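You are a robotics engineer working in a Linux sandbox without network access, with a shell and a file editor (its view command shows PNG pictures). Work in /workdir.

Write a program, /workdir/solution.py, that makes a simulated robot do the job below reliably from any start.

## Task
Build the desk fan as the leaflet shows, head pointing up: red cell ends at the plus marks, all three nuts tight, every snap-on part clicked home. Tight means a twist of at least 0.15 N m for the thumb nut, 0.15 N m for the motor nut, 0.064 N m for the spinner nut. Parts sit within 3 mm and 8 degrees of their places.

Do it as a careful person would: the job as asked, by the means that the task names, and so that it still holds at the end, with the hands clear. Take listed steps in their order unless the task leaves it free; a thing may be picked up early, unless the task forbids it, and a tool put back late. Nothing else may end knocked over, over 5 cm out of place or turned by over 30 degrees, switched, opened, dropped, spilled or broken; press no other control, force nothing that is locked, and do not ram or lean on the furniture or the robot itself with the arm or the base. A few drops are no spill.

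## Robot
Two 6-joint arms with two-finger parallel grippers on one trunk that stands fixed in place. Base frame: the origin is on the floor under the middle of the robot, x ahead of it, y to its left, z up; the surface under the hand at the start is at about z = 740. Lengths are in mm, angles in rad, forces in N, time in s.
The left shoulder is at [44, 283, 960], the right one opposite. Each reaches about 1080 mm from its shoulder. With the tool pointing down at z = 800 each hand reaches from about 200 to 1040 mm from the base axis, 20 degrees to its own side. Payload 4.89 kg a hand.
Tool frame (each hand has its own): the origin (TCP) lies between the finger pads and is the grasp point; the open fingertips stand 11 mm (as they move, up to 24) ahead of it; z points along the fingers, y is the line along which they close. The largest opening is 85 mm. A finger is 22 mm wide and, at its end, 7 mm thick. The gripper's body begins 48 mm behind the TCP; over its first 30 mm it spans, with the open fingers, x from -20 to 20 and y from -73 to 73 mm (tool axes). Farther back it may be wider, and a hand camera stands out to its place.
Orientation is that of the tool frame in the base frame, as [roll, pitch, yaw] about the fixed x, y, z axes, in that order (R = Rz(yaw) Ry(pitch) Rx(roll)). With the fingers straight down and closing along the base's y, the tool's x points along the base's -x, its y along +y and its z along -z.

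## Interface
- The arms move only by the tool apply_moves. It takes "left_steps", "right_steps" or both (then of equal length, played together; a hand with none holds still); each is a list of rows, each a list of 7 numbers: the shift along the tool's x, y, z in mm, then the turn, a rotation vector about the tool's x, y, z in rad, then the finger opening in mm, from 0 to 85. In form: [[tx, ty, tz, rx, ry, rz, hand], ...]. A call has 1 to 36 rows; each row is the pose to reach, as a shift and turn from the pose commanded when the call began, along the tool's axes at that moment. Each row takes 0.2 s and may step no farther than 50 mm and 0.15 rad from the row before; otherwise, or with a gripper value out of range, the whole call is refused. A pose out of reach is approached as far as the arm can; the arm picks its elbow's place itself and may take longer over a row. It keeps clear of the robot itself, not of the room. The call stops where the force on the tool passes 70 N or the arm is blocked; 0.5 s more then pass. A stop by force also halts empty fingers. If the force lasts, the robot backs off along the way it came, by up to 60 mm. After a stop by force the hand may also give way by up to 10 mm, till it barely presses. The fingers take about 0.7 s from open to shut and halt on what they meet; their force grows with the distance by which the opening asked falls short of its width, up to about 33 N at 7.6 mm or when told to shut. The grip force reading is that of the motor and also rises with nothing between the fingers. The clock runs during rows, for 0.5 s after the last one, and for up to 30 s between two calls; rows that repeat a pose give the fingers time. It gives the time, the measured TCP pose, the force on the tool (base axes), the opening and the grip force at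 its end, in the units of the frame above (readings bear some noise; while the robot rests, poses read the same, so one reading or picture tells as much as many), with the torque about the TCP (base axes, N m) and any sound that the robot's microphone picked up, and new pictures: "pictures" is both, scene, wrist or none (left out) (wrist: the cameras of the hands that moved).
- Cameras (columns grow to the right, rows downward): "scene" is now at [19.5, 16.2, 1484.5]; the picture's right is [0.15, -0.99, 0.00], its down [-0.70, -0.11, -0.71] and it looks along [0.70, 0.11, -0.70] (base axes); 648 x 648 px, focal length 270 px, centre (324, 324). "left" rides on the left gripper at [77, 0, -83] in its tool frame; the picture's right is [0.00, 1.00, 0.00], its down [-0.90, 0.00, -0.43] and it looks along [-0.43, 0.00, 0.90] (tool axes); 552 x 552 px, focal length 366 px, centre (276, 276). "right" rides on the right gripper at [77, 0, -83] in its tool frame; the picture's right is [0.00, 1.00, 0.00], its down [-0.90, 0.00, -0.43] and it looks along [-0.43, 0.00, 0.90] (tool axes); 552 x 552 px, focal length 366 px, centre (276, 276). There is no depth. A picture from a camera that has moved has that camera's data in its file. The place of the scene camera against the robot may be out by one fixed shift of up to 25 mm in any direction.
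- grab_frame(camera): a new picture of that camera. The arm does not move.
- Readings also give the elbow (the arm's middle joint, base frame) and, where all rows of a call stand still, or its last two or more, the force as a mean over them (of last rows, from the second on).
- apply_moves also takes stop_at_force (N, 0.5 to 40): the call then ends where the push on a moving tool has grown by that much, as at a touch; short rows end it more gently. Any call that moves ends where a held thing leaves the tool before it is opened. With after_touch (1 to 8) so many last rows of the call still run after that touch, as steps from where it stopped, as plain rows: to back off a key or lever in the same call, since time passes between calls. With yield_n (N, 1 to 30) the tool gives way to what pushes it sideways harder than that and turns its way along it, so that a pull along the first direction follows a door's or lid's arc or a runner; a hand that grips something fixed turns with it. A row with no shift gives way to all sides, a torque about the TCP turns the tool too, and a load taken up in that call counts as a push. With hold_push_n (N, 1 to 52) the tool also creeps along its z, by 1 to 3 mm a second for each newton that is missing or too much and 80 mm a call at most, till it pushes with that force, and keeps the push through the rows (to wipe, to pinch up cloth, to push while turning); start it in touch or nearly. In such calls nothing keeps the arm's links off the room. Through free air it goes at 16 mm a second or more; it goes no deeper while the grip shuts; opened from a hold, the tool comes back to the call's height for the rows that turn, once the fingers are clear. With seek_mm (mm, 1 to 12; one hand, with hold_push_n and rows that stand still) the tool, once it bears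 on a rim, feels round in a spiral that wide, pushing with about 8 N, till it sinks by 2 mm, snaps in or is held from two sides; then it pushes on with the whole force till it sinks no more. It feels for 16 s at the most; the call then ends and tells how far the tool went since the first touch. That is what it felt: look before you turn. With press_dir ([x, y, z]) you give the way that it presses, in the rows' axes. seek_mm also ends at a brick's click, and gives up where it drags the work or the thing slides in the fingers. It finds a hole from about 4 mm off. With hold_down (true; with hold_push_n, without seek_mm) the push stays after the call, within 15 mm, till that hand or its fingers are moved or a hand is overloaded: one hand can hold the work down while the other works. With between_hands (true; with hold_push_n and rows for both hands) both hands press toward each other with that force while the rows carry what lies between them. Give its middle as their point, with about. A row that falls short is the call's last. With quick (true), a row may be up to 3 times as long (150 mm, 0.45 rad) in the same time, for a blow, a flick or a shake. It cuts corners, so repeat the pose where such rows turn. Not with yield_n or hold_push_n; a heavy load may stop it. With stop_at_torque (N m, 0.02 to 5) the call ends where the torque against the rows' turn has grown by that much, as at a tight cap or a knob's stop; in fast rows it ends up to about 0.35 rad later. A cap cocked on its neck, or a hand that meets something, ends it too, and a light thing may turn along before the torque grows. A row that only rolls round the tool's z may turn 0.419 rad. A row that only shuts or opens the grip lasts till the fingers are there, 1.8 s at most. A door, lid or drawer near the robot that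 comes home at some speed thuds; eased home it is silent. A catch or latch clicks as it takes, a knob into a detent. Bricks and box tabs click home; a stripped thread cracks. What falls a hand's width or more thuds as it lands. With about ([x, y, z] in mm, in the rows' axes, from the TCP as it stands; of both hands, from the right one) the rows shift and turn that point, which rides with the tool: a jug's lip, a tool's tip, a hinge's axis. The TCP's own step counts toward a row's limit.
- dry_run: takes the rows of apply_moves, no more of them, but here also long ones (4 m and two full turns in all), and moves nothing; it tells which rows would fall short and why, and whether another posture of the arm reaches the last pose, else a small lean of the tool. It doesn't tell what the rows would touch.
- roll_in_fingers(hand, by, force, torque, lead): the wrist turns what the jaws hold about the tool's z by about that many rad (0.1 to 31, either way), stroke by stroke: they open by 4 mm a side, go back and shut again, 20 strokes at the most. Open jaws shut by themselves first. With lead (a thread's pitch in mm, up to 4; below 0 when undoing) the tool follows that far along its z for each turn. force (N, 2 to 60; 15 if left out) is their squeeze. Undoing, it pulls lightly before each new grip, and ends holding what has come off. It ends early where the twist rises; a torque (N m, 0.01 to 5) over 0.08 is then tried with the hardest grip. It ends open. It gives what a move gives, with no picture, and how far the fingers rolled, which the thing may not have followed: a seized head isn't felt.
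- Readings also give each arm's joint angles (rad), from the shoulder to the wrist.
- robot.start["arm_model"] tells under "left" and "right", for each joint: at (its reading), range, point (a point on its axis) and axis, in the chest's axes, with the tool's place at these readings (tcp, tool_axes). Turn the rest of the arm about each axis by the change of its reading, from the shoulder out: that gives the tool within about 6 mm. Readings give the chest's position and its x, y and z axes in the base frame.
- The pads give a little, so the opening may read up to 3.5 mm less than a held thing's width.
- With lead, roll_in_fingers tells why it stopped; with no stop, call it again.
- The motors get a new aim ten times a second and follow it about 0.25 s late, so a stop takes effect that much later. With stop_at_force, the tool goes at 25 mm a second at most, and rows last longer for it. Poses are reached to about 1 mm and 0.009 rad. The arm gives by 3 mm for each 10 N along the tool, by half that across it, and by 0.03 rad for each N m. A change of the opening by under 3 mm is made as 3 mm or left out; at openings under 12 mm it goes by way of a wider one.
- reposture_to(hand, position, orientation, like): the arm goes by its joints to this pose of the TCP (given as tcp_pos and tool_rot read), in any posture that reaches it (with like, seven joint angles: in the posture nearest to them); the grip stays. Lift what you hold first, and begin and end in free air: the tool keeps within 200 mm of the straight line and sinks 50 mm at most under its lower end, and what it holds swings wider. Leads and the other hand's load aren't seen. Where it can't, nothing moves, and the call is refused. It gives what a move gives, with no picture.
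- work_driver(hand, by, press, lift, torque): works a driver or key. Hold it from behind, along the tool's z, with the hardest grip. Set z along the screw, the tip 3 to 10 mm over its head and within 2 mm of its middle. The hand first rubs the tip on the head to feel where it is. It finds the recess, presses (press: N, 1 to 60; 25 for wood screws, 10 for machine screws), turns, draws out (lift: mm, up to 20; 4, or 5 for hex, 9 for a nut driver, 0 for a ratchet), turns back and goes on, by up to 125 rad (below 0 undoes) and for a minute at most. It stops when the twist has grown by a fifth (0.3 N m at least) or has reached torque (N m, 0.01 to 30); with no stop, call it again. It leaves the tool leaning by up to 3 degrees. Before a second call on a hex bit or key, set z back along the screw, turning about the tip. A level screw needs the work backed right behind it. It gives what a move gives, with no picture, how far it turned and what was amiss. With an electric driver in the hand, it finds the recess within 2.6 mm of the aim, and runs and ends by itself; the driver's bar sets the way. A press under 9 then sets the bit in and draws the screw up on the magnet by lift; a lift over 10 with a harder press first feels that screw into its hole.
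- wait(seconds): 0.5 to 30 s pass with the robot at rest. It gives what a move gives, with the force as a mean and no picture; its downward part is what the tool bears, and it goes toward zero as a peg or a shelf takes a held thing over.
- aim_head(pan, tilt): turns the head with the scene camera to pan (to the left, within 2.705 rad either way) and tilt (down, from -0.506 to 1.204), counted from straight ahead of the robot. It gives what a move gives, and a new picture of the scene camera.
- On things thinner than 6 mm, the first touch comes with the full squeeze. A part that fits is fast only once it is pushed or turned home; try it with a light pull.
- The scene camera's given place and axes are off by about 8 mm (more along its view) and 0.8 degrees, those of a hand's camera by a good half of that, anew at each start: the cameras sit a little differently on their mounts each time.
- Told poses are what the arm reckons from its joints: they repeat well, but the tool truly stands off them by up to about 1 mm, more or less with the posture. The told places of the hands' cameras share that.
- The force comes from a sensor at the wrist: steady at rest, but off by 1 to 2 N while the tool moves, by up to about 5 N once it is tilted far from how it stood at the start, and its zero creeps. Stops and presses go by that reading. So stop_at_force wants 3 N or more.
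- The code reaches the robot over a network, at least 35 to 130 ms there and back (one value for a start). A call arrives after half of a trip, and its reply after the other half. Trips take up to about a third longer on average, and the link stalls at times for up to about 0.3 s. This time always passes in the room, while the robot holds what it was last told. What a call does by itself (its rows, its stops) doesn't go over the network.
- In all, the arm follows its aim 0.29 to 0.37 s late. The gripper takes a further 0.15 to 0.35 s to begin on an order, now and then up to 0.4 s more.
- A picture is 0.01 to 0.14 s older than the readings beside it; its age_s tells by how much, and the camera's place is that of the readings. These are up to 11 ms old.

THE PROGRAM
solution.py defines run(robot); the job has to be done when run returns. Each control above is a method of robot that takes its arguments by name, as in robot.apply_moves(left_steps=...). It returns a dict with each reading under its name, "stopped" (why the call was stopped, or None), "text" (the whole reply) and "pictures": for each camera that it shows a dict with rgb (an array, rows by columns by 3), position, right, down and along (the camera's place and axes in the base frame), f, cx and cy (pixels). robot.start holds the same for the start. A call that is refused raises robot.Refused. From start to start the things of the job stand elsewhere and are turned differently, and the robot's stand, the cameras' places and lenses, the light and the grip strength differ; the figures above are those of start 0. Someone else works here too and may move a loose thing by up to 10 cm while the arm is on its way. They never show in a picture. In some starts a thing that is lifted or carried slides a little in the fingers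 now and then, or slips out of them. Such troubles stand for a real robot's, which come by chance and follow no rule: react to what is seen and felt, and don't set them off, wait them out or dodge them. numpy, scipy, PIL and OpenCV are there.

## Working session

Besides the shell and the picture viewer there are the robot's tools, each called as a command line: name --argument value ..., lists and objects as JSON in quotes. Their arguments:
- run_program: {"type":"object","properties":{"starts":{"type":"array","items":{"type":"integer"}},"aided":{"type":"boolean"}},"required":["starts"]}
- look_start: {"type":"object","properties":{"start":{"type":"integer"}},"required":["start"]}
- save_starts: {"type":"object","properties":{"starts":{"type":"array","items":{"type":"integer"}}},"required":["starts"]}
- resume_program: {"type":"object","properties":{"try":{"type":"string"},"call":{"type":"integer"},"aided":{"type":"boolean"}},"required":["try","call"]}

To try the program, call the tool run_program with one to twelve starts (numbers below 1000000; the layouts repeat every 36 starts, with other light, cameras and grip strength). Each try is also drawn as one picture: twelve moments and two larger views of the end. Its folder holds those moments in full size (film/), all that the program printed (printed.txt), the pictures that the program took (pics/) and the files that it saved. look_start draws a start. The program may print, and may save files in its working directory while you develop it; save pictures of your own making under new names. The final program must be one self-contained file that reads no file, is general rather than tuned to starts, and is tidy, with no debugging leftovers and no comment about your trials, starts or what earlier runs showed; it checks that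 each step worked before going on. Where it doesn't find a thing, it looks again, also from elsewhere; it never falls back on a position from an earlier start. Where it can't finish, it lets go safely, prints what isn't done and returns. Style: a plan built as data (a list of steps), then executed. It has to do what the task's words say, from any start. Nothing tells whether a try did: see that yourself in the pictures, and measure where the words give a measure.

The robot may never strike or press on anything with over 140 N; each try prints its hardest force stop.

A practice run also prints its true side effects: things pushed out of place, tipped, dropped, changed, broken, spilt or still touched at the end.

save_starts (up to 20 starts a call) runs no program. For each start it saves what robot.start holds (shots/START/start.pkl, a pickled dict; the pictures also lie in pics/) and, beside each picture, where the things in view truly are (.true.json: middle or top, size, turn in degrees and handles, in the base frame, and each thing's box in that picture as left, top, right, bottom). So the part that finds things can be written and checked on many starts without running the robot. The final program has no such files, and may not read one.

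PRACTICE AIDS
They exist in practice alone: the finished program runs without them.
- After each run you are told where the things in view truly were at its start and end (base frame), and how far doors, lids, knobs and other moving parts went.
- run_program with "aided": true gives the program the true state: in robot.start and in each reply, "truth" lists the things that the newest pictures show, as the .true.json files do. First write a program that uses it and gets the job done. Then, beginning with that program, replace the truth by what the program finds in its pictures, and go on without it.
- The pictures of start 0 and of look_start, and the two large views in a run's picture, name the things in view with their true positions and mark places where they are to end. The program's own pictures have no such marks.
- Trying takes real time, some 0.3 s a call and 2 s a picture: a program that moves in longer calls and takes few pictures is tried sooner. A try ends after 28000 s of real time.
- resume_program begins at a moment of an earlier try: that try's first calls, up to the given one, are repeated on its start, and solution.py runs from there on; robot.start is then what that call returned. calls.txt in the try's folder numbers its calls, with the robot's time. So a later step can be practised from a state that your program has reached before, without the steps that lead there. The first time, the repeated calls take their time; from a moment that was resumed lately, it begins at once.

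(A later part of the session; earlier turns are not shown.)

```bash
cd /workdir && wc -l src/*.py && ls runs | tail -5
```

```text
   292 src/a_geom.py
   230 src/b_shapes.py
   294 src/c_fit.py
   226 src/d_arm.py
   179 src/e_kinds.py
   205 src/f_find.py
   137 src/f_hunt.py
   250 src/g_room.py
   613 src/h_job.py
    74 src/i_plan.py
  2500 total
015_start3
015_start4
015_start5
015_start6
015_start7
```

```bash
cd /workdir && cat src/a_geom.py src/d_arm.py
```

```text
"""Builds the desk fan of the leaflet with two arms, by model-based vision and touch."""
import copy
import math
from collections import Counter
from contextlib import contextmanager
from dataclasses import dataclass
from functools import cached_property, lru_cache, reduce
from itertools import chain, islice, product

import cv2
import numpy as np
from scipy import ndimage
from scipy.spatial import ConvexHull, cKDTree
from scipy.spatial.transform import Rotation

TABLE_Z = 740.0
HANDS = ("left", "right")
UP = np.array([0.0, 0.0, 1.0])
TURN = 2 * math.pi


# --------------------------------------------------------------------------- frames

def frame(position=(0, 0, 0), rotation=None):
    """A 4 x 4 pose."""
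    pose = np.eye(4)
    pose[:3, 3] = position
    if rotation is not None:
        pose[:3, :3] = rotation
    return pose


def rot(vector):
    return cv2.Rodrigues(np.asarray(vector, float))[0]


def rotvec(matrix):
    return Rotation.from_matrix(matrix[:3, :3]).as_rotvec()


def upright(x=0.0, y=0.0, z=0.0, yaw=0.0):
    return frame((x, y, z), rot((0, 0, yaw)))


def turned(x=0.0, y=0.0, z=0.0):
    return frame(rotation=rot((x, y, z)))


def inv(pose):
    return frame(-pose[:3, :3].T @ pose[:3, 3], pose[:3, :3].T)


def apply(pose, points):
    return np.asarray(points, float) @ pose[:3, :3].T + pose[:3, 3]


def shifted(pose, by):
    """The pose moved along the axes of the frame that it is given in."""
    return frame(pose[:3, 3] + by, pose[:3, :3])


def nudged(pose, step):
    """The pose moved and turned about its own origin, along the outer frame's axes."""
    return frame(pose[:3, 3] + step[:3], rot(step[3:]) @ pose[:3, :3])


def raised(pose, by):
    return shifted(pose, by * UP)


def levelled(pose):
    return upright(*pose[:3, 3], yaw_of(pose))


def yaw_of(pose):
    return math.atan2(pose[1, 0], pose[0, 0])


def tilt_of(pose):
    return math.acos(np.clip(pose[2, 2], -1, 1))


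def wrap(angle, period=TURN):
    return (angle + period / 2) % period - period / 2


def unit(vector):
    return np.asarray(vector, float) / np.linalg.norm(vector)


def cross(a, b):
    return np.array([a[1] * b[2] - a[2] * b[1], a[2] * b[0] - a[0] * b[2], a[0] * b[1] - a[1] * b[0]])


def gap(a, b):
    """Distance and angle between two poses."""
    return np.linalg.norm(a[:3, 3] - b[:3, 3]), np.linalg.norm(rotvec(inv(a) @ b))


# --------------------------------------------------------------------------- shapes

class Shape:
    """A thing's sharp edges and round outlines, for fitting, and its solids, for hiding and clearance."""

    def __init__(self, laid=None):
        self.laid = np.eye(4) if laid is None else laid
        self.unlaid = inv(self.laid)
        self.points, self.tangents = np.zeros((0, 3)), np.zeros((0, 3))
        self.outlines = np.zeros((0, 4))
        self.tubes, self.boxes = np.zeros((0, 6)), np.zeros((0, 6))

    def edge(self, points, tangents):
        self.points = np.vstack([self.points, points])
        self.tangents = np.vstack([self.tangents, tangents])
        return self

    def circle(self, r, z, x=0.0, y=0.0, n=48, span=(0.0, TURN)):
        a = span[0] + (np.arange(n) + 0.5) / n * (span[1] - span[0])
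        return self.edge(np.c_[x + r * np.cos(a), y + r * np.sin(a), np.full(n, z)],
                         np.c_[-np.sin(a), np.cos(a), np.zeros(n)])

    def line(self, a, b, n=8):
        a, b = np.array(a, float), np.array(b, float)
        t = (np.arange(n)[:, None] + 1.0) / (n + 1)
        return self.edge(a + t * (b - a), np.tile(unit(b - a), (n, 1)))

    def rect(self, x0, x1, y0, y1, z, nx=8, ny=8):
        for y in (y0, y1):
            self.line((x0, y, z), (x1, y, z), nx)
        for x in (x0, x1):
            self.line((x, y0, z), (x, y1, z), ny)
        return self

    def outline(self, r, z0, z1, x=0.0, y=0.0, n=6):
        """The two sides of an upright cylinder, which depend on where it is seen from."""
        z = z0 + (np.arange(n) + 1.0) / (n + 1) * (z1 - z0)
        self.outlines = np.vstack([self.outlines, np.c_[np.full(n, x), np.full(n, y), z, np.full(n, r)]])
        return self

    def tube(self, r_in, r_out, z0, z1, x=0.0, y=0.0):
        self.tubes = np.vstack([self.tubes, [x, y, r_in, r_out, z0, z1]])
        return self

    def box(self, x0, x1, y0, y1, z0, z1):
        self.boxes = np.vstack([self.boxes, [min(x0, x1), min(y0, y1), z0, max(x0, x1), max(y0, y1), z1]])
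        return self

    @cached_property
    def telling(self):
        """The shape without the edges that look the same at every turn."""
        shape = copy.copy(self)
        if np.allclose(self.laid, np.eye(4)):
            keep = (np.abs((self.points * self.tangents)[:, :2].sum(1)) > 1e-6) | (np.abs(self.tangents[:, 2]) > 0.5)
            shape.points, shape.tangents = self.points[keep], self.tangents[keep]
            shape.outlines = self.outlines[self.outlines[:, :2].any(1)]
        return shape

    @cached_property
    def cloud(self):
        """Points all over the solids' faces and the edges."""
        step, points = max(4.5, np.abs(self.boxes).max(initial=0) / 25), [self.points]

        def along(a, b):
            return np.linspace(a, b, math.ceil((b - a) / step) + 1)

        for box in self.boxes:
            grid = np.stack(np.meshgrid(*map(along, box[:3], box[3:])), -1).reshape(-1, 3)
            points.append(grid[(grid[:, :2] == box[:2]).any(1) | (grid == box[3:]).any(1)])
        for x, y, r_in, r_out, z0, z1 in self.tubes:
            for r in along(r_in, r_out):
                a = np.linspace(0, TURN, math.ceil(TURN * r / step) + 5)[1:]
                points += [np.c_[x + r * np.cos(a), y + r * np.sin(a), np.full(len(a), z)]
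                           for z in (along(z0, z1) if r == r_out else (z1,))]
        return apply(self.laid, np.vstack(points))

    @cached_property
    def draped(self):
        """The cloud with a skirt under all that juts out over the base, as no hand can come down there either."""
        rim = self.cloud[np.hypot(*self.cloud[:, :2].T) > 71]
        rim = rim[np.unique(np.rint(rim[:, :2] / 5), axis=0, return_index=True)[1]]
        return np.vstack([self.cloud] + [rim - drop * UP for drop in range(0, 130, 12)])

    @cached_property
    def extent(self):
        return self.cloud.min(0), self.cloud.max(0)

    @cached_property
    def middle(self):
        return sum(self.extent) / 2

    @cached_property
    def hull(self):
        return self.cloud[ConvexHull(self.cloud).vertices]

    def lowest(self, pose):
        return (self.hull @ pose[2, :3]).min() + pose[2, 3]

    def resting(self, attitude):
        """The pose in which the shape, turned so, lies at height 0 with its middle over the origin."""
        turn = frame(rotation=attitude[:3, :3])
        return shifted(turn, (*-apply(turn, self.middle)[:2], -self.lowest(turn)))

    @cached_property
    def looks(self):
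        """Edge points about the middle and their directions, as seen from every tenth degree all round."""
        table = np.zeros((2, 19, 36, 56, 3), np.float32)
        for i, j in np.ndindex(19, 36):
            outward = rot((0, 0, j * TURN / 36)) @ rot((0, i * TURN / 36, 0)) @ UP
            points, tangents = self.edges(self.middle + 280 * outward)
            poor = self.hides(points, self.middle + 280 * outward, -0.25) | (np.abs(tangents @ outward) > 0.93)
            good = np.flatnonzero(poor == poor.min())
            picks = good[np.linspace(0, len(good) - 1, 56).astype(int)]
            table[:, i, j] = points[picks] - self.middle, tangents[picks]
        return table

    def edges(self, eye):
        """Edge points and their directions as seen from the eye (all in the thing's own frame)."""
        eye = apply(self.unlaid, eye)
        points, tangents = [self.points], [self.tangents]
        if len(self.outlines):
            centre, r = self.outlines[:, :3], self.outlines[:, 3]
            towards = eye[:2] - centre[:, :2]
            heading = np.arctan2(towards[:, 1], towards[:, 0])
            spread = np.arccos(np.clip(r / np.maximum(np.hypot(*towards.T), 1e-6), 0, 1))
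            for a in (heading + spread, heading - spread):
                points.append(centre + np.c_[r * np.cos(a), r * np.sin(a), 0 * a])
                tangents.append(np.tile(UP, (len(a), 1)))
        return apply(self.laid, np.vstack(points)), np.vstack(tangents) @ self.laid[:3, :3].T

    def hides(self, points, eye, grow):
        """Which points the solids, grown by so much, hide from the eye."""
        points = apply(self.unlaid, points)
        ray = apply(self.unlaid, eye) - points
        ray[np.abs(ray) < 1e-9] = 1e-9
        hidden = np.zeros(len(points), bool)
        if len(self.boxes):
            a = (self.boxes[:, None, :3] - grow - points) / ray
            b = (self.boxes[:, None, 3:] + grow - points) / ray
            enter, leave = np.minimum(a, b).max(2), np.maximum(a, b).min(2)
            hidden |= (np.maximum(enter, 0) < np.minimum(leave, 1)).any(0)
        if len(self.tubes):
            x, y, r_in, r_out, z0, z1 = self.tubes.T[:, :, None]
            px, py = points[:, 0] - x, points[:, 1] - y
            flat = ray[:, 0] ** 2 + ray[:, 1] ** 2
            nearest = -(px * ray[:, 0] + py * ray[:, 1]) / flat
            miss = px ** 2 + py ** 2 - nearest ** 2 * flat
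            outer = np.sqrt(np.maximum((r_out + grow) ** 2 - miss, 0) / flat)
            bore = np.where(r_in > 0, np.maximum(r_in - grow, 0), 0)
            inner = np.sqrt(np.maximum(bore ** 2 - miss, 0) / flat)
            a, b = (z0 - grow - points[:, 2]) / ray[:, 2], (z1 + grow - points[:, 2]) / ray[:, 2]
            enter = np.maximum(np.maximum(np.minimum(a, b), nearest - outer), 0)
            leave = np.minimum(np.minimum(np.maximum(a, b), nearest + outer), 1)
            hidden |= ((enter < leave) & ((enter < nearest - inner) | (leave > nearest + inner))).any(0)
        return hidden

    def distance(self, points):
        """How far each point is from the solids; negative inside."""
        points = apply(self.unlaid, points)
        best = np.full(len(points), np.inf)
        if len(self.boxes):
            q = np.maximum(self.boxes[:, None, :3] - points, points - self.boxes[:, None, 3:])
            best = np.minimum(best, (np.linalg.norm(np.maximum(q, 0), axis=2) + np.minimum(q.max(2), 0)).min(0))
        if len(self.tubes):
            x, y, r_in, r_out, z0, z1 = self.tubes.T[:, :, None]
            r = np.hypot(points[:, 0] - x, points[:, 1] - y)
            a = np.maximum(np.where(r_in > 0, r_in - r, -np.inf), r - r_out)
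            b = np.maximum(z0 - points[:, 2], points[:, 2] - z1)
            outside = np.hypot(np.maximum(a, 0), np.maximum(b, 0))
            best = np.minimum(best, (outside + np.minimum(np.maximum(a, b), 0)).min(0))
        return best


class Group:
    """Shapes at fixed poses, which are fitted as one."""

    def __init__(self, members):
        self.members = list(members)

    @property
    def telling(self):
        return Group((shape if math.hypot(*pose[:2, 3]) > 5 else shape.telling, pose) for shape, pose in self.members)

    def edges(self, eye):
        parts = [(pose, *shape.edges(apply(inv(pose), eye))) for shape, pose in self.members]
        return (np.vstack([apply(pose, points) for pose, points, _ in parts]),
                np.vstack([tangents @ pose[:3, :3].T for pose, _, tangents in parts]))

    def hides(self, points, eye, grow):
        hidden = np.zeros(len(points), bool)
        for shape, pose in self.members:
            hidden[~hidden] = shape.hides(apply(inv(pose), points[~hidden]), apply(inv(pose), eye), grow)
        return hidden


# --------------------------------------------------------------------------- arms

DOWN = frame(rotation=np.diag([-1.0, 1.0, -1.0]))   # fingers down, camera towards -x
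STRETCH, ROLL = 808.0, 2.95                         # how far an arm may stretch and its wrist roll
HAND_BALLS = np.array([(0, 0, -5, 32), (0, 42, -62, 32), (0, -42, -62, 32), (78, 0, -100, 36), (-36, 0, -100, 32),
                       (0, 0, -100, 46), (0, 0, -145, 46), (0, 0, -190, 50)], float)


class Trouble(Exception):
    """Something did not go as it should."""


@contextmanager
def reporting():
    """Prints a trouble and goes on."""
    try:
        yield
    except Trouble as trouble:
        print(f"Trouble: {trouble}.")


class Link:
    """The robot with its newest reply, and how often it has heard a part click home or pop off."""

    def __init__(self, robot):
        self.robot, self.reply, self.clicks, self.pops = robot, robot.start, 0, 0

    def call(self, control, **arguments):
        try:
            self.reply = getattr(self.robot, control)(**arguments)
        except self.robot.Refused as refusal:
            raise Trouble(f"the robot refused a call: {refusal}") from refusal
        heard = " ".join(line for line in self.reply["text"].splitlines() if line.startswith("heard"))
        self.clicks, self.pops = self.clicks + heard.count("snap"), self.pops + heard.count("pop")
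        return self.reply


@dataclass
class Posture:
    stretch: float      # from the shoulder to the first wrist joint
    roll: float         # of the last joint
    bones: np.ndarray   # elbow, end of the forearm, first wrist joint, wrist centre


class Arm:
    """One arm with its gripper and camera."""

    def __init__(self, link, name):
        self.link, self.name, self.side = link, name, 1 if name == "left" else -1
        self.shoulder = np.array([60.0, self.side * 420.0, 960.0])
        self.home = upright(380, self.side * 480, 1020) @ DOWN
        self.asked, self.correction = 85.0, np.eye(4)
        self.load, self.grip, self.width = None, None, 0.0   # the thing held, its pose in the tool frame, the opening
        self.trace = None                                    # the load's edges as they looked when it was taken

    def reading(self, what):
        return np.array(self.link.reply[f"{self.name}_{what}"], float)

    @property
    def pose(self):
        return frame(self.reading("tcp_pos"), Rotation.from_euler("xyz", self.reading("tool_rot")).as_matrix())

    @property
    def out(self):
        return gap(self.pose, self.home)[0] > 5

    @property
    def opening(self):
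        return max(float(self.reading("gripper_width")), 0.0)

    @property
    def twist(self):
        """The torque against a clockwise turn."""
        return self.reading("ft_torque")[2]

    def posture(self, pose):
        axis = pose[:3, 2]
        wrist = pose[:3, 3] - 242 * axis
        x, y, _ = wrist - self.shoulder
        heading = math.atan2(y, x) + self.side * math.asin(min(1.0, 134 / math.hypot(x, y)))
        out = np.array([math.cos(heading), math.sin(heading), 0])
        across = cross(UP, out)
        ahead = unit(cross(axis, across))
        joint = wrist - 100 * ahead
        far, high = (joint - self.shoulder) @ out, joint[2] - self.shoulder[2]
        stretch = math.hypot(far, high)
        rise = math.atan2(high, far) + math.acos(min((425 ** 2 + stretch ** 2 - 392 ** 2) / (850 * stretch), 1))
        elbow = self.shoulder + 425 * (math.cos(rise) * out + math.sin(rise) * UP)
        roll = math.atan2(cross(ahead, pose[:3, 0]) @ axis, -ahead @ pose[:3, 0])
        return Posture(stretch, roll, np.array([elbow, joint + self.side * 127 * across, joint, wrist]))

    def balls(self, pose):
        """Centres and radii of balls that enclose the forearm, the wrist and the hand."""
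        bones = self.posture(pose).bones
        centres = np.vstack([np.linspace(a, b, n) for a, b, n in zip(bones, bones[1:], (8, 3, 3))])
        return np.vstack([centres, apply(pose, HAND_BALLS[:, :3])]), np.r_[np.full(len(centres), 58), HAND_BALLS[:, 3]]

    def solids(self):
        """The hand, with the fingers as they are and as they are asked to be, and its load, in the tool frame."""
        openings = {round(self.opening), round(self.width if self.load else self.asked)}
        return ([(shape, np.eye(4)) for opening in openings for shape in hand_shapes(opening)]
                + ([(self.load.kind.shape, self.grip)] if self.load else []))

    def strain(self, pose):
        """How awkward the pose is; infinite if the arm can't reach it and a little above it."""
        posture = self.posture(raised(pose, 45))
        if posture.stretch > STRETCH or abs(posture.roll) > ROLL:
            return math.inf
        return (posture.roll / ROLL) ** 4 + 2 * max(0, (posture.stretch - 760) / (STRETCH - 760)) ** 2

    def facing(self, point):
        """The tool pointing down at the point, its wrist in the middle of its range."""
        pose = upright(*point) @ DOWN
        return pose @ turned(z=self.posture(pose).roll)

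    def within_reach(self, pose):
        """The pose, drawn level towards the shoulder as far as need be."""
        for _ in range(6):
            excess = self.posture(pose).stretch - STRETCH - 3
            if excess <= 0:
                break
            pose = shifted(pose, (excess + 0.5) * unit((self.shoulder - pose[:3, 3]) * [1, 1, 0]))
        return pose

    def column(self, pose, first, last, step):
        """Poses straight over this one, from one height to the other."""
        heights = np.linspace(first, last, math.ceil(abs(last - first) / step) + 1)[1:]
        return [self.within_reach(raised(pose, height - pose[2, 3])) for height in heights]

    def path(self, start, goal, step=45.0, bulge=0.0):
        """Poses along a line, bent towards the robot by the bulge; the wrist rolls the way that stays in range."""
        normal = cross(start[:3, 2], goal[:3, 2])
        swing = normal / max(np.linalg.norm(normal), 1e-9) * math.acos(np.clip(start[:3, 2] @ goal[:3, 2], -1, 1))
        twist = rotvec((rot(swing) @ start[:3, :3]).T @ goal[:3, :3])[2]

        def at(t):
            return frame(start[:3, 3] + t * (goal[:3, 3] - start[:3, 3]) - [bulge * math.sin(math.pi * t), 0, 0],
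                         rot(t * swing) @ start[:3, :3] @ rot((0, 0, t * twist)))

        end = np.unwrap([self.posture(at(t)).roll for t in np.linspace(0, 1, 7)])[-1]
        twist += end - wrap(end)
        rows = max(1, math.ceil(max((gap(start, goal)[0] + math.pi * bulge) / step,
                                    math.hypot(np.linalg.norm(swing), twist) / 0.135)))
        return [self.within_reach(at(k / rows)) for k in range(1, rows + 1)]

    def send(self, rows, **options):
        """One call with these shifts and turns; tells why it was stopped, if it was."""
        steps = [[*map(float, row), self.asked] for row in rows]
        stopped = self.link.call("apply_moves", **{f"{self.name}_steps": steps}, **options)["stopped"]
        if self.load and stopped and not options:
            self.link.call("wait", seconds=1.0)
        if self.load and self.opening < self.width - 3.5:
            thing, self.load = self.load, None
            if not thing.fitted:
                thing.pose, thing.lost = self.pose @ self.grip, True
            raise Trouble(f"the {thing.kind.name} slipped out of the fingers")
        return stopped

    def follow(self, poses, **options):
        """Runs through the poses; tells why it was stopped, if it was."""
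        while poses:
            back, rows = inv(self.pose), []
            for pose in poses[:36]:
                step = back @ pose
                if rows and np.linalg.norm(rotvec(step)) > 2.8:
                    break
                rows.append([*step[:3, 3], *rotvec(step)])
            poses = poses[len(rows):]
            stopped = self.send(rows, **options)
            if stopped:
                return stopped
        return None

    def run_through(self, poses):
        """A move through free air."""
        stopped = self.follow(poses + poses[-1:])
        if stopped:
            raise Trouble(f"the {self.name} arm was stopped: {stopped}")

    def move(self, goal, step=45.0):
        self.run_through(self.path(self.pose, goal, step))

    def rise(self, by):
        height = self.pose[2, 3]
        self.run_through(self.column(self.pose, height, height + by, 12))

    def descend(self, goal, step=4.0, force=5.0):
        """Goes straight down the line over the goal, slowly, to the goal or a touch; tells whether it touched."""
        height = self.pose[2, 3]
        across = self.path(self.pose, raised(goal, height - goal[2, 3]), 5)[:-1]
        return bool(self.follow(across + self.column(goal, height, goal[2, 3], step), stop_at_force=force))

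    def stand(self, rows=2, **options):
        return self.send([[0] * 6] * rows, **options)

    def push(self, force):
        """Options for a push straight down, aimed to make up for the arm giving most along the tool."""
        return dict(hold_push_n=force, press_dir=list(map(float, unit(-self.pose[2, :3] * [1, 1, 2]))))

    def press(self, force, rows=7):
        self.stand(rows, **self.push(force))

    def wiggle(self, force, radius):
        """Rubs the load round a small circle and twists it to and fro, pushing it down."""
        kind, load = self.load.kind, self.pose @ self.grip
        twist = min(radius / kind.radius, 0.06) * bool(kind.period)
        steps = [[radius * math.cos(a), radius * math.sin(a), 0, 0, 0, twist * math.sin(2.5 * a)]
                 for a in np.arange(12) * TURN / 11] + [[0] * 6] * 3
        self.follow([nudged(load, step) @ inv(self.grip) for step in steps], **self.push(force))

    def roll(self, by, step, **options):
        """Rolls the tool about its own axis; tells why it was stopped, if it was."""
        angles = np.linspace(0, by, math.ceil(abs(by) / step) + 1)[1:]
        return self.send([[0, 0, 0, 0, 0, angle] for angle in angles], **options)

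    def fingers(self, opening):
        self.asked = float(np.clip(opening, 0, 85))
        self.stand()
        return self.opening

    def view(self):
        picture = self.link.robot.grab_frame(camera=self.name)["pictures"][self.name]
        held = (self.load.kind.shape, self.grip) if self.load else None
        return View(picture, self.pose, self.opening, self.correction, held)
```

```bash
cd /workdir && cat src/e_kinds.py src/i_plan.py
```

```text
# --------------------------------------------------------------------------- the things of the job

LEANS = (0, 0.17, -0.17, 0.35, -0.35, 0.52, -0.52, 0.68, -0.68)
ANY_YAW = tuple(np.arange(24) * TURN / 24)
FLATS, CROSS = (0, math.pi), (math.pi / 2, -math.pi / 2)


@dataclass
class Grip:
    """A way to hold a thing, in its own frame."""
    width: float                    # of what the fingers close on
    tips: float                     # height of the fingertips
    yaws: tuple = ANY_YAW           # the tool's turn about the thing's z
    offsets: tuple = (0,)           # of the pads' middle, across the line along which they close
    fitting: bool = True            # False: good only for moving the thing on the table
    aside: float = 0.0              # of the fingers' middle, along that line

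    def pinch(self, yaw, offset, lean, side=0.0, depth=4.0):
        """The tool's pose. It leans about the line along which the fingers close, so far from their tips."""
        return (turned(z=yaw) @ frame((offset, self.aside, self.tips + 4)) @ turned(y=-lean) @ DOWN
                @ frame((side, 0, depth - tip_of(self.width))))

    def pose(self, yaw, offset, lean):
        """The pinch in which the lowest corners of the pads are at the height of the fingertips."""
        return raised(self.pinch(yaw, offset, lean), 6.5 * abs(math.sin(lean)) - 8.5 * (1 - math.cos(lean)))


@dataclass(eq=False)
class Kind:
    name: str
    shape: Shape
    colour: str                     # of its upper faces
    period: float                   # the turn after which it looks the same; 0 if it is round
    grips: tuple = ()
    marks: tuple = ()               # telling points with their colours
    count: int = 1
    rests: tuple = (0.0,)           # heights over the table at which it may lie
    tells: tuple = ()               # coloured points that tell which way up it lies
    rescues: tuple = ()             # more grips, for when it has fallen

    @cached_property
    def bounds(self):
        """Radius and height."""
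        points = self.shape.edges(np.array([1e3, 0, 0]))[0]
        return np.hypot(points[:, 0], points[:, 1]).max(), points[:, 2].max()

    @property
    def radius(self):
        return self.bounds[0]

    @property
    def height(self):
        return self.bounds[1]

    def turns(self, step):
        """Turns about z that cover all its looks and move its rim by about this many mm each."""
        return np.linspace(0, self.period, max(1, math.ceil(self.period * self.radius / step)), endpoint=False)

    def leeway(self, shift, height, tilt):
        return [shift, shift, height, tilt, tilt, 0.2 if self.period else 0]

    @cached_property
    def probes(self):
        """Groups of points with the colour that each should show: on the thing, around it and its marks."""
        if not self.colour:
            return [[mark for mark in self.marks if (mark[1] == "table") == around] for around in (False, True)]
        step = max(1.5, self.radius / 22)
        axis, levels = ladder(self.radius + 8, step), np.arange(0.5, self.height + 1, 2.0)
        grid = np.stack(np.meshgrid(axis, axis, levels, indexing="ij"), -1)
        solid = np.array([self.shape.distance(row.reshape(-1, 3)) < 0.6 for row in grid]).reshape(grid.shape[:3])
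        tops, foot = (solid * (levels + 1)).max(2), solid.any(2)
        inside = ndimage.distance_transform_edt(foot) * step > 2
        away, nearest = ndimage.distance_transform_edt(~ndimage.binary_fill_holes(foot), return_indices=True)
        outside, tops, groups = np.abs(away * step - 5.5) < 0.7 * step, tops[tuple(nearest)], []
        for where, colour, count in ((inside, self.colour, 36), (outside, "table", 24)):
            cells = np.random.default_rng(0).permutation(np.argwhere(where))[:count]
            groups.append([((axis[i], axis[j], tops[i, j]), colour) for i, j in cells])
        return groups + ([list(self.marks)] if self.marks else [])


def ring(r, z, colour, n=8):
    return tuple(((r * math.cos(a), r * math.sin(a), z), colour) for a in np.arange(n) * TURN / n)


LEAFLET_MARKS = (tuple(((5, y, 8), "bright") for y in range(-204, 205, 24))
                 + tuple(((-7, y, 0), "table") for y in range(-200, 201, 40))
                 + tuple(((x, y, 0), "table") for x in range(4, 60, 8) for y in (-224, 224)))

LEAFLET = Kind("leaflet", leaflet_shape(), None, TURN, marks=LEAFLET_MARKS)
TRAY = Kind("cell holder", tray_shape(), "laden", TURN)
BASE = Kind("base", base_shape(), "lilac", TURN, marks=(((37, 24, 6), "red"), ((-37, 24, 6), "red")))
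BALLAST = Kind("ballast", ballast_shape(), "bright", 0, (Grip(32, 9),))
CELL = Kind("cell", cell_shape(), "green", TURN,
            (Grip(18.2, 7.2, FLATS, (-21, 21)), Grip(18.2, 4, FLATS, fitting=False), Grip(64.6, 6, CROSS, fitting=False)),
            marks=(((28, 0, 17), "red"),), count=2, rests=(0.0, 4.0, 8.0),
            tells=tuple(((28, 9 * math.sin(a), 9 + 9 * math.cos(a)), "red") for a in ANY_YAW[::2]))
BOARD = Kind("speed board", board_shape(), None, TURN, (Grip(6, 12.5),),
             marks=(((-15, 1, 6), "bright"), ((-15, 5, 6), "bright"), *ring(5.5, 11, "blue", 6), *ring(28, 0, "table")),
             tells=(*ring(7.5, 9, "blue"), *ring(10, 0, "green"), *ring(11, 1.4, "green")))
DECK = Kind("deck", deck_shape(), "lilac", TURN, (Grip(43.8, 7.7),), marks=(((0, -43, 6), "dim"),))
KNOB = Kind("speed knob", knob_shape(), "bright", TURN, (Grip(24, 3),),
            tells=(((0, -6, 13.7), "dim"), ((0, 1.5, 13.7), "bright"), *ring(1, 0, "dim", 2)))
YOKE = Kind("yoke", yoke_shape(), "violet", math.pi, (Grip(29.6, 0.8, FLATS, (26, -26)),),
            rescues=tuple(Grip(16, 36, CROSS, aside=side * 86) for side in SIDES))
THUMB_NUT = Kind("thumb nut", thumb_nut_shape(), "dark", 0, (Grip(29.6, 7),),
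                 tells=ring(7, 16.1, "dark") + ring(7, 0, "gold"))
MOTOR_GUARD = Kind("motor guard", motor_guard_shape(), "mesh", math.pi, (Grip(39.6, 12),))
CAP = Kind("pivot cap", cap_shape(), "bright", math.pi,
           (Grip(41.2, 7.5, FLATS), Grip(15.5, 8, CROSS, fitting=False)), count=2)
MOTOR = Kind("motor", motor_shape(), "bright", math.pi, (Grip(6, 36),), tells=ring(5, 32, "gold"),
             rescues=(Grip(24, 14, FLATS), Grip(32, 14, CROSS)))
MOTOR_NUT = Kind("motor nut", motor_nut_shape(), "dark", 0, (Grip(49, 5),))
ROTOR = Kind("rotor", rotor_shape(), "violet", TURN / 5, (Grip(28, 15),))
SPINNER_NUT = Kind("spinner nut", spinner_nut_shape(), "bright", 0, (Grip(25.4, 4),),
                   tells=ring(1, 16.5, "bright") + ring(1, 0, "dim"))
DOMED_GUARD = Kind("domed guard", domed_guard_shape(), "mesh", math.pi, (Grip(36.8, 30),))
PIN = Kind("push pin", pin_shape(), "dark", 0, (Grip(13, 12.5, offsets=(0, 4.5, -4.5)),),
           count=2, rests=(0.0, 8.5))
PLUG = Kind("hub plug", plug_shape(), None, 0, (Grip(38.2, 9),),
            marks=(*ring(6, 17, "gold"), *ring(14.5, 17, "violet"), *ring(25, 17, "table")),
            tells=ring(6, 17, "gold") + ring(6, 0, "violet"))

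KINDS = (LEAFLET, TRAY, BASE, DECK, YOKE, MOTOR_GUARD, DOMED_GUARD, ROTOR, CELL, MOTOR_NUT, PLUG, BOARD, MOTOR,
         BALLAST, THUMB_NUT, CAP, SPINNER_NUT, KNOB, PIN)


@dataclass(eq=False)
class Thing:
    kind: Kind
    pose: np.ndarray
    fitted: bool = False            # it is part of the fan by now
    fast: bool = False              # it is pushed or turned home
    lost: bool = False              # it fell, and lies somewhere near its pose
    askew: bool = False             # it came to rest other than upright on the table
    merit: float = 0.0              # how well it matched the pictures when it was last seen

    @property
    def solid(self):
        return self.kind.shape, self.pose

    @property
    def position(self):
        return self.pose[:3, 3]

    @property
    def centre(self):
        return apply(self.pose, self.kind.shape.middle)

    @property
    def cloud(self):
        return apply(self.pose, self.kind.shape.cloud)

    @property
    def top(self):
        return self.cloud[:, 2].max() if self.askew else self.pose[2, 3] + self.kind.height

    @property
    def reach(self):
        """How far it may stretch sideways from its position."""
        return 1.3 * self.kind.radius + self.askew * self.kind.height

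    @property
    def stands(self):
        """Whether it is upright on the table, as far as the eye can tell."""
        return abs(self.pose[2, 3] - TABLE_Z) + self.kind.radius * tilt_of(self.pose) < 3.5

    def distance(self, points):
        return self.kind.shape.distance(apply(inv(self.pose), points))

    def excludes(self, kind, places):
        """At which of these places a thing of that kind has no room beside this one."""
        if self.kind is TRAY and kind is CELL:
            return np.zeros(len(places), bool)
        if self.askew or self.kind in (LEAFLET, TRAY, YOKE, CELL, CAP, BOARD):
            return np.minimum(self.distance(places + 4 * UP), self.distance(places + 11 * UP)) < 1
        core = min(self.kind.radius, 0.6 * self.kind.radius + 10)
        return np.linalg.norm((places - self.position)[:, :2], axis=1) < core + 0.3 * kind.radius


# --------------------------------------------------------------------------- the plan

@dataclass(eq=False)
class Step:
    name: str
    skill: object
    arguments: tuple = ()


def fitting(name, skill, *seat, **more):
    return Step(name, skill, (Seat(*seat, **more),))


CAP_SEATS = tuple(Seat(CAP, YOKE, upright(side * 86, 0, 74), 9, 1.5) for side in SIDES)
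PIN_SEATS = tuple(Seat(PIN, DOMED_GUARD, upright(0, side * 83.15, -3.6), 11.5, 5) for side in SIDES)

FOOT = [
    fitting("ballast", Job.lay, BALLAST, BASE, upright(0, 42, 6), 8),
    fitting("first cell", Job.lay, CELL, BASE, upright(37, 0, 6, math.pi / 2), 7, 2.5),
    fitting("second cell", Job.lay, CELL, BASE, upright(-37, 0, 6, math.pi / 2), 7, 2.5),
    fitting("speed board", Job.snap, BOARD, BASE, upright(0, -43, 12.2), 5, 1),
    fitting("deck", Job.snap, DECK, BASE, upright(0, 0, 25.6), 17.5, 2.8),
    fitting("speed knob", Job.snap, KNOB, BOARD, upright(0, 0, 21.8), 9, 1.3),
]
HEAD = [
    fitting("yoke", Job.lay, YOKE, DECK, upright(0, 0, 16.2), 23),
    fitting("thumb nut", Job.screw, THUMB_NUT, DECK, upright(0, 0, 23.6), 16, 8.5, twist=0.15),
    fitting("motor guard", Job.lay, MOTOR_GUARD, YOKE, upright(0, 0, 33.5), 11),
    Step("first pivot cap", Job.lay, CAP_SEATS[:1]),
    Step("second pivot cap", Job.lay, CAP_SEATS[1:]),
    Step("pivot caps pushed home", Job.press_home, CAP_SEATS),
    fitting("motor", Job.lay, MOTOR, MOTOR_GUARD, upright(0, 0, 3.5), 21),
    fitting("motor nut", Job.screw, MOTOR_NUT, MOTOR_GUARD, upright(0, 0, 18.5), 8, 4.5, twist=0.15),
    fitting("rotor", Job.lay, ROTOR, MOTOR_GUARD, upright(0, 0, 37.7), 34),
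    fitting("spinner nut", Job.screw, SPINNER_NUT, MOTOR_GUARD, upright(0, 0, 60.1), 11.2, 6.7, twist=0.064),
    fitting("domed guard", Job.lay, DOMED_GUARD, MOTOR_GUARD, upright(0, 0, 54.5), 4),
    Step("first push pin", Job.lay, PIN_SEATS[:1]),
    Step("second push pin", Job.lay, PIN_SEATS[1:]),
    Step("push pins pushed home", Job.press_home, PIN_SEATS),
    fitting("hub plug", Job.snap, PLUG, DOMED_GUARD, upright(0, 0, 29), 8.3, 4),
]
PLAN = [
    Step("parts found", Job.find_parts),
    *(Step(f"{hand} camera trued up", Job.true_up, (hand,)) for hand in HANDS[::-1]),
    *FOOT,
    Step("far parts fetched", Job.make_way, tuple(dict.fromkeys(seat for step in HEAD for seat in step.arguments))),
    *HEAD,
    Step("pivot caps still home", Job.mend, CAP_SEATS),
]
TRIES = 7


def run(robot):
    cv2.setNumThreads(1)
    robot = Logged(robot)  # DEV
    job, left, failures = Job(robot), list(PLAN), Counter()
    left = restore(job) or left  # DEV
    while left and failures[left[0]] < TRIES:
        step = left[0]
        checkpoint(job, step)  # DEV
        try:
            step.skill(job, *step.arguments)
            left.pop(0)
        except Trouble as trouble:
            print(f"{step.name}: {trouble}.")
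            failures[step] += 1
            with reporting():
                job.recover()
    for arm in job.arms:
        with reporting():
            job.eyes.park(arm)
    print("Not done: " + ", ".join(step.name for step in left) + "." if left else "The fan is built.")
```

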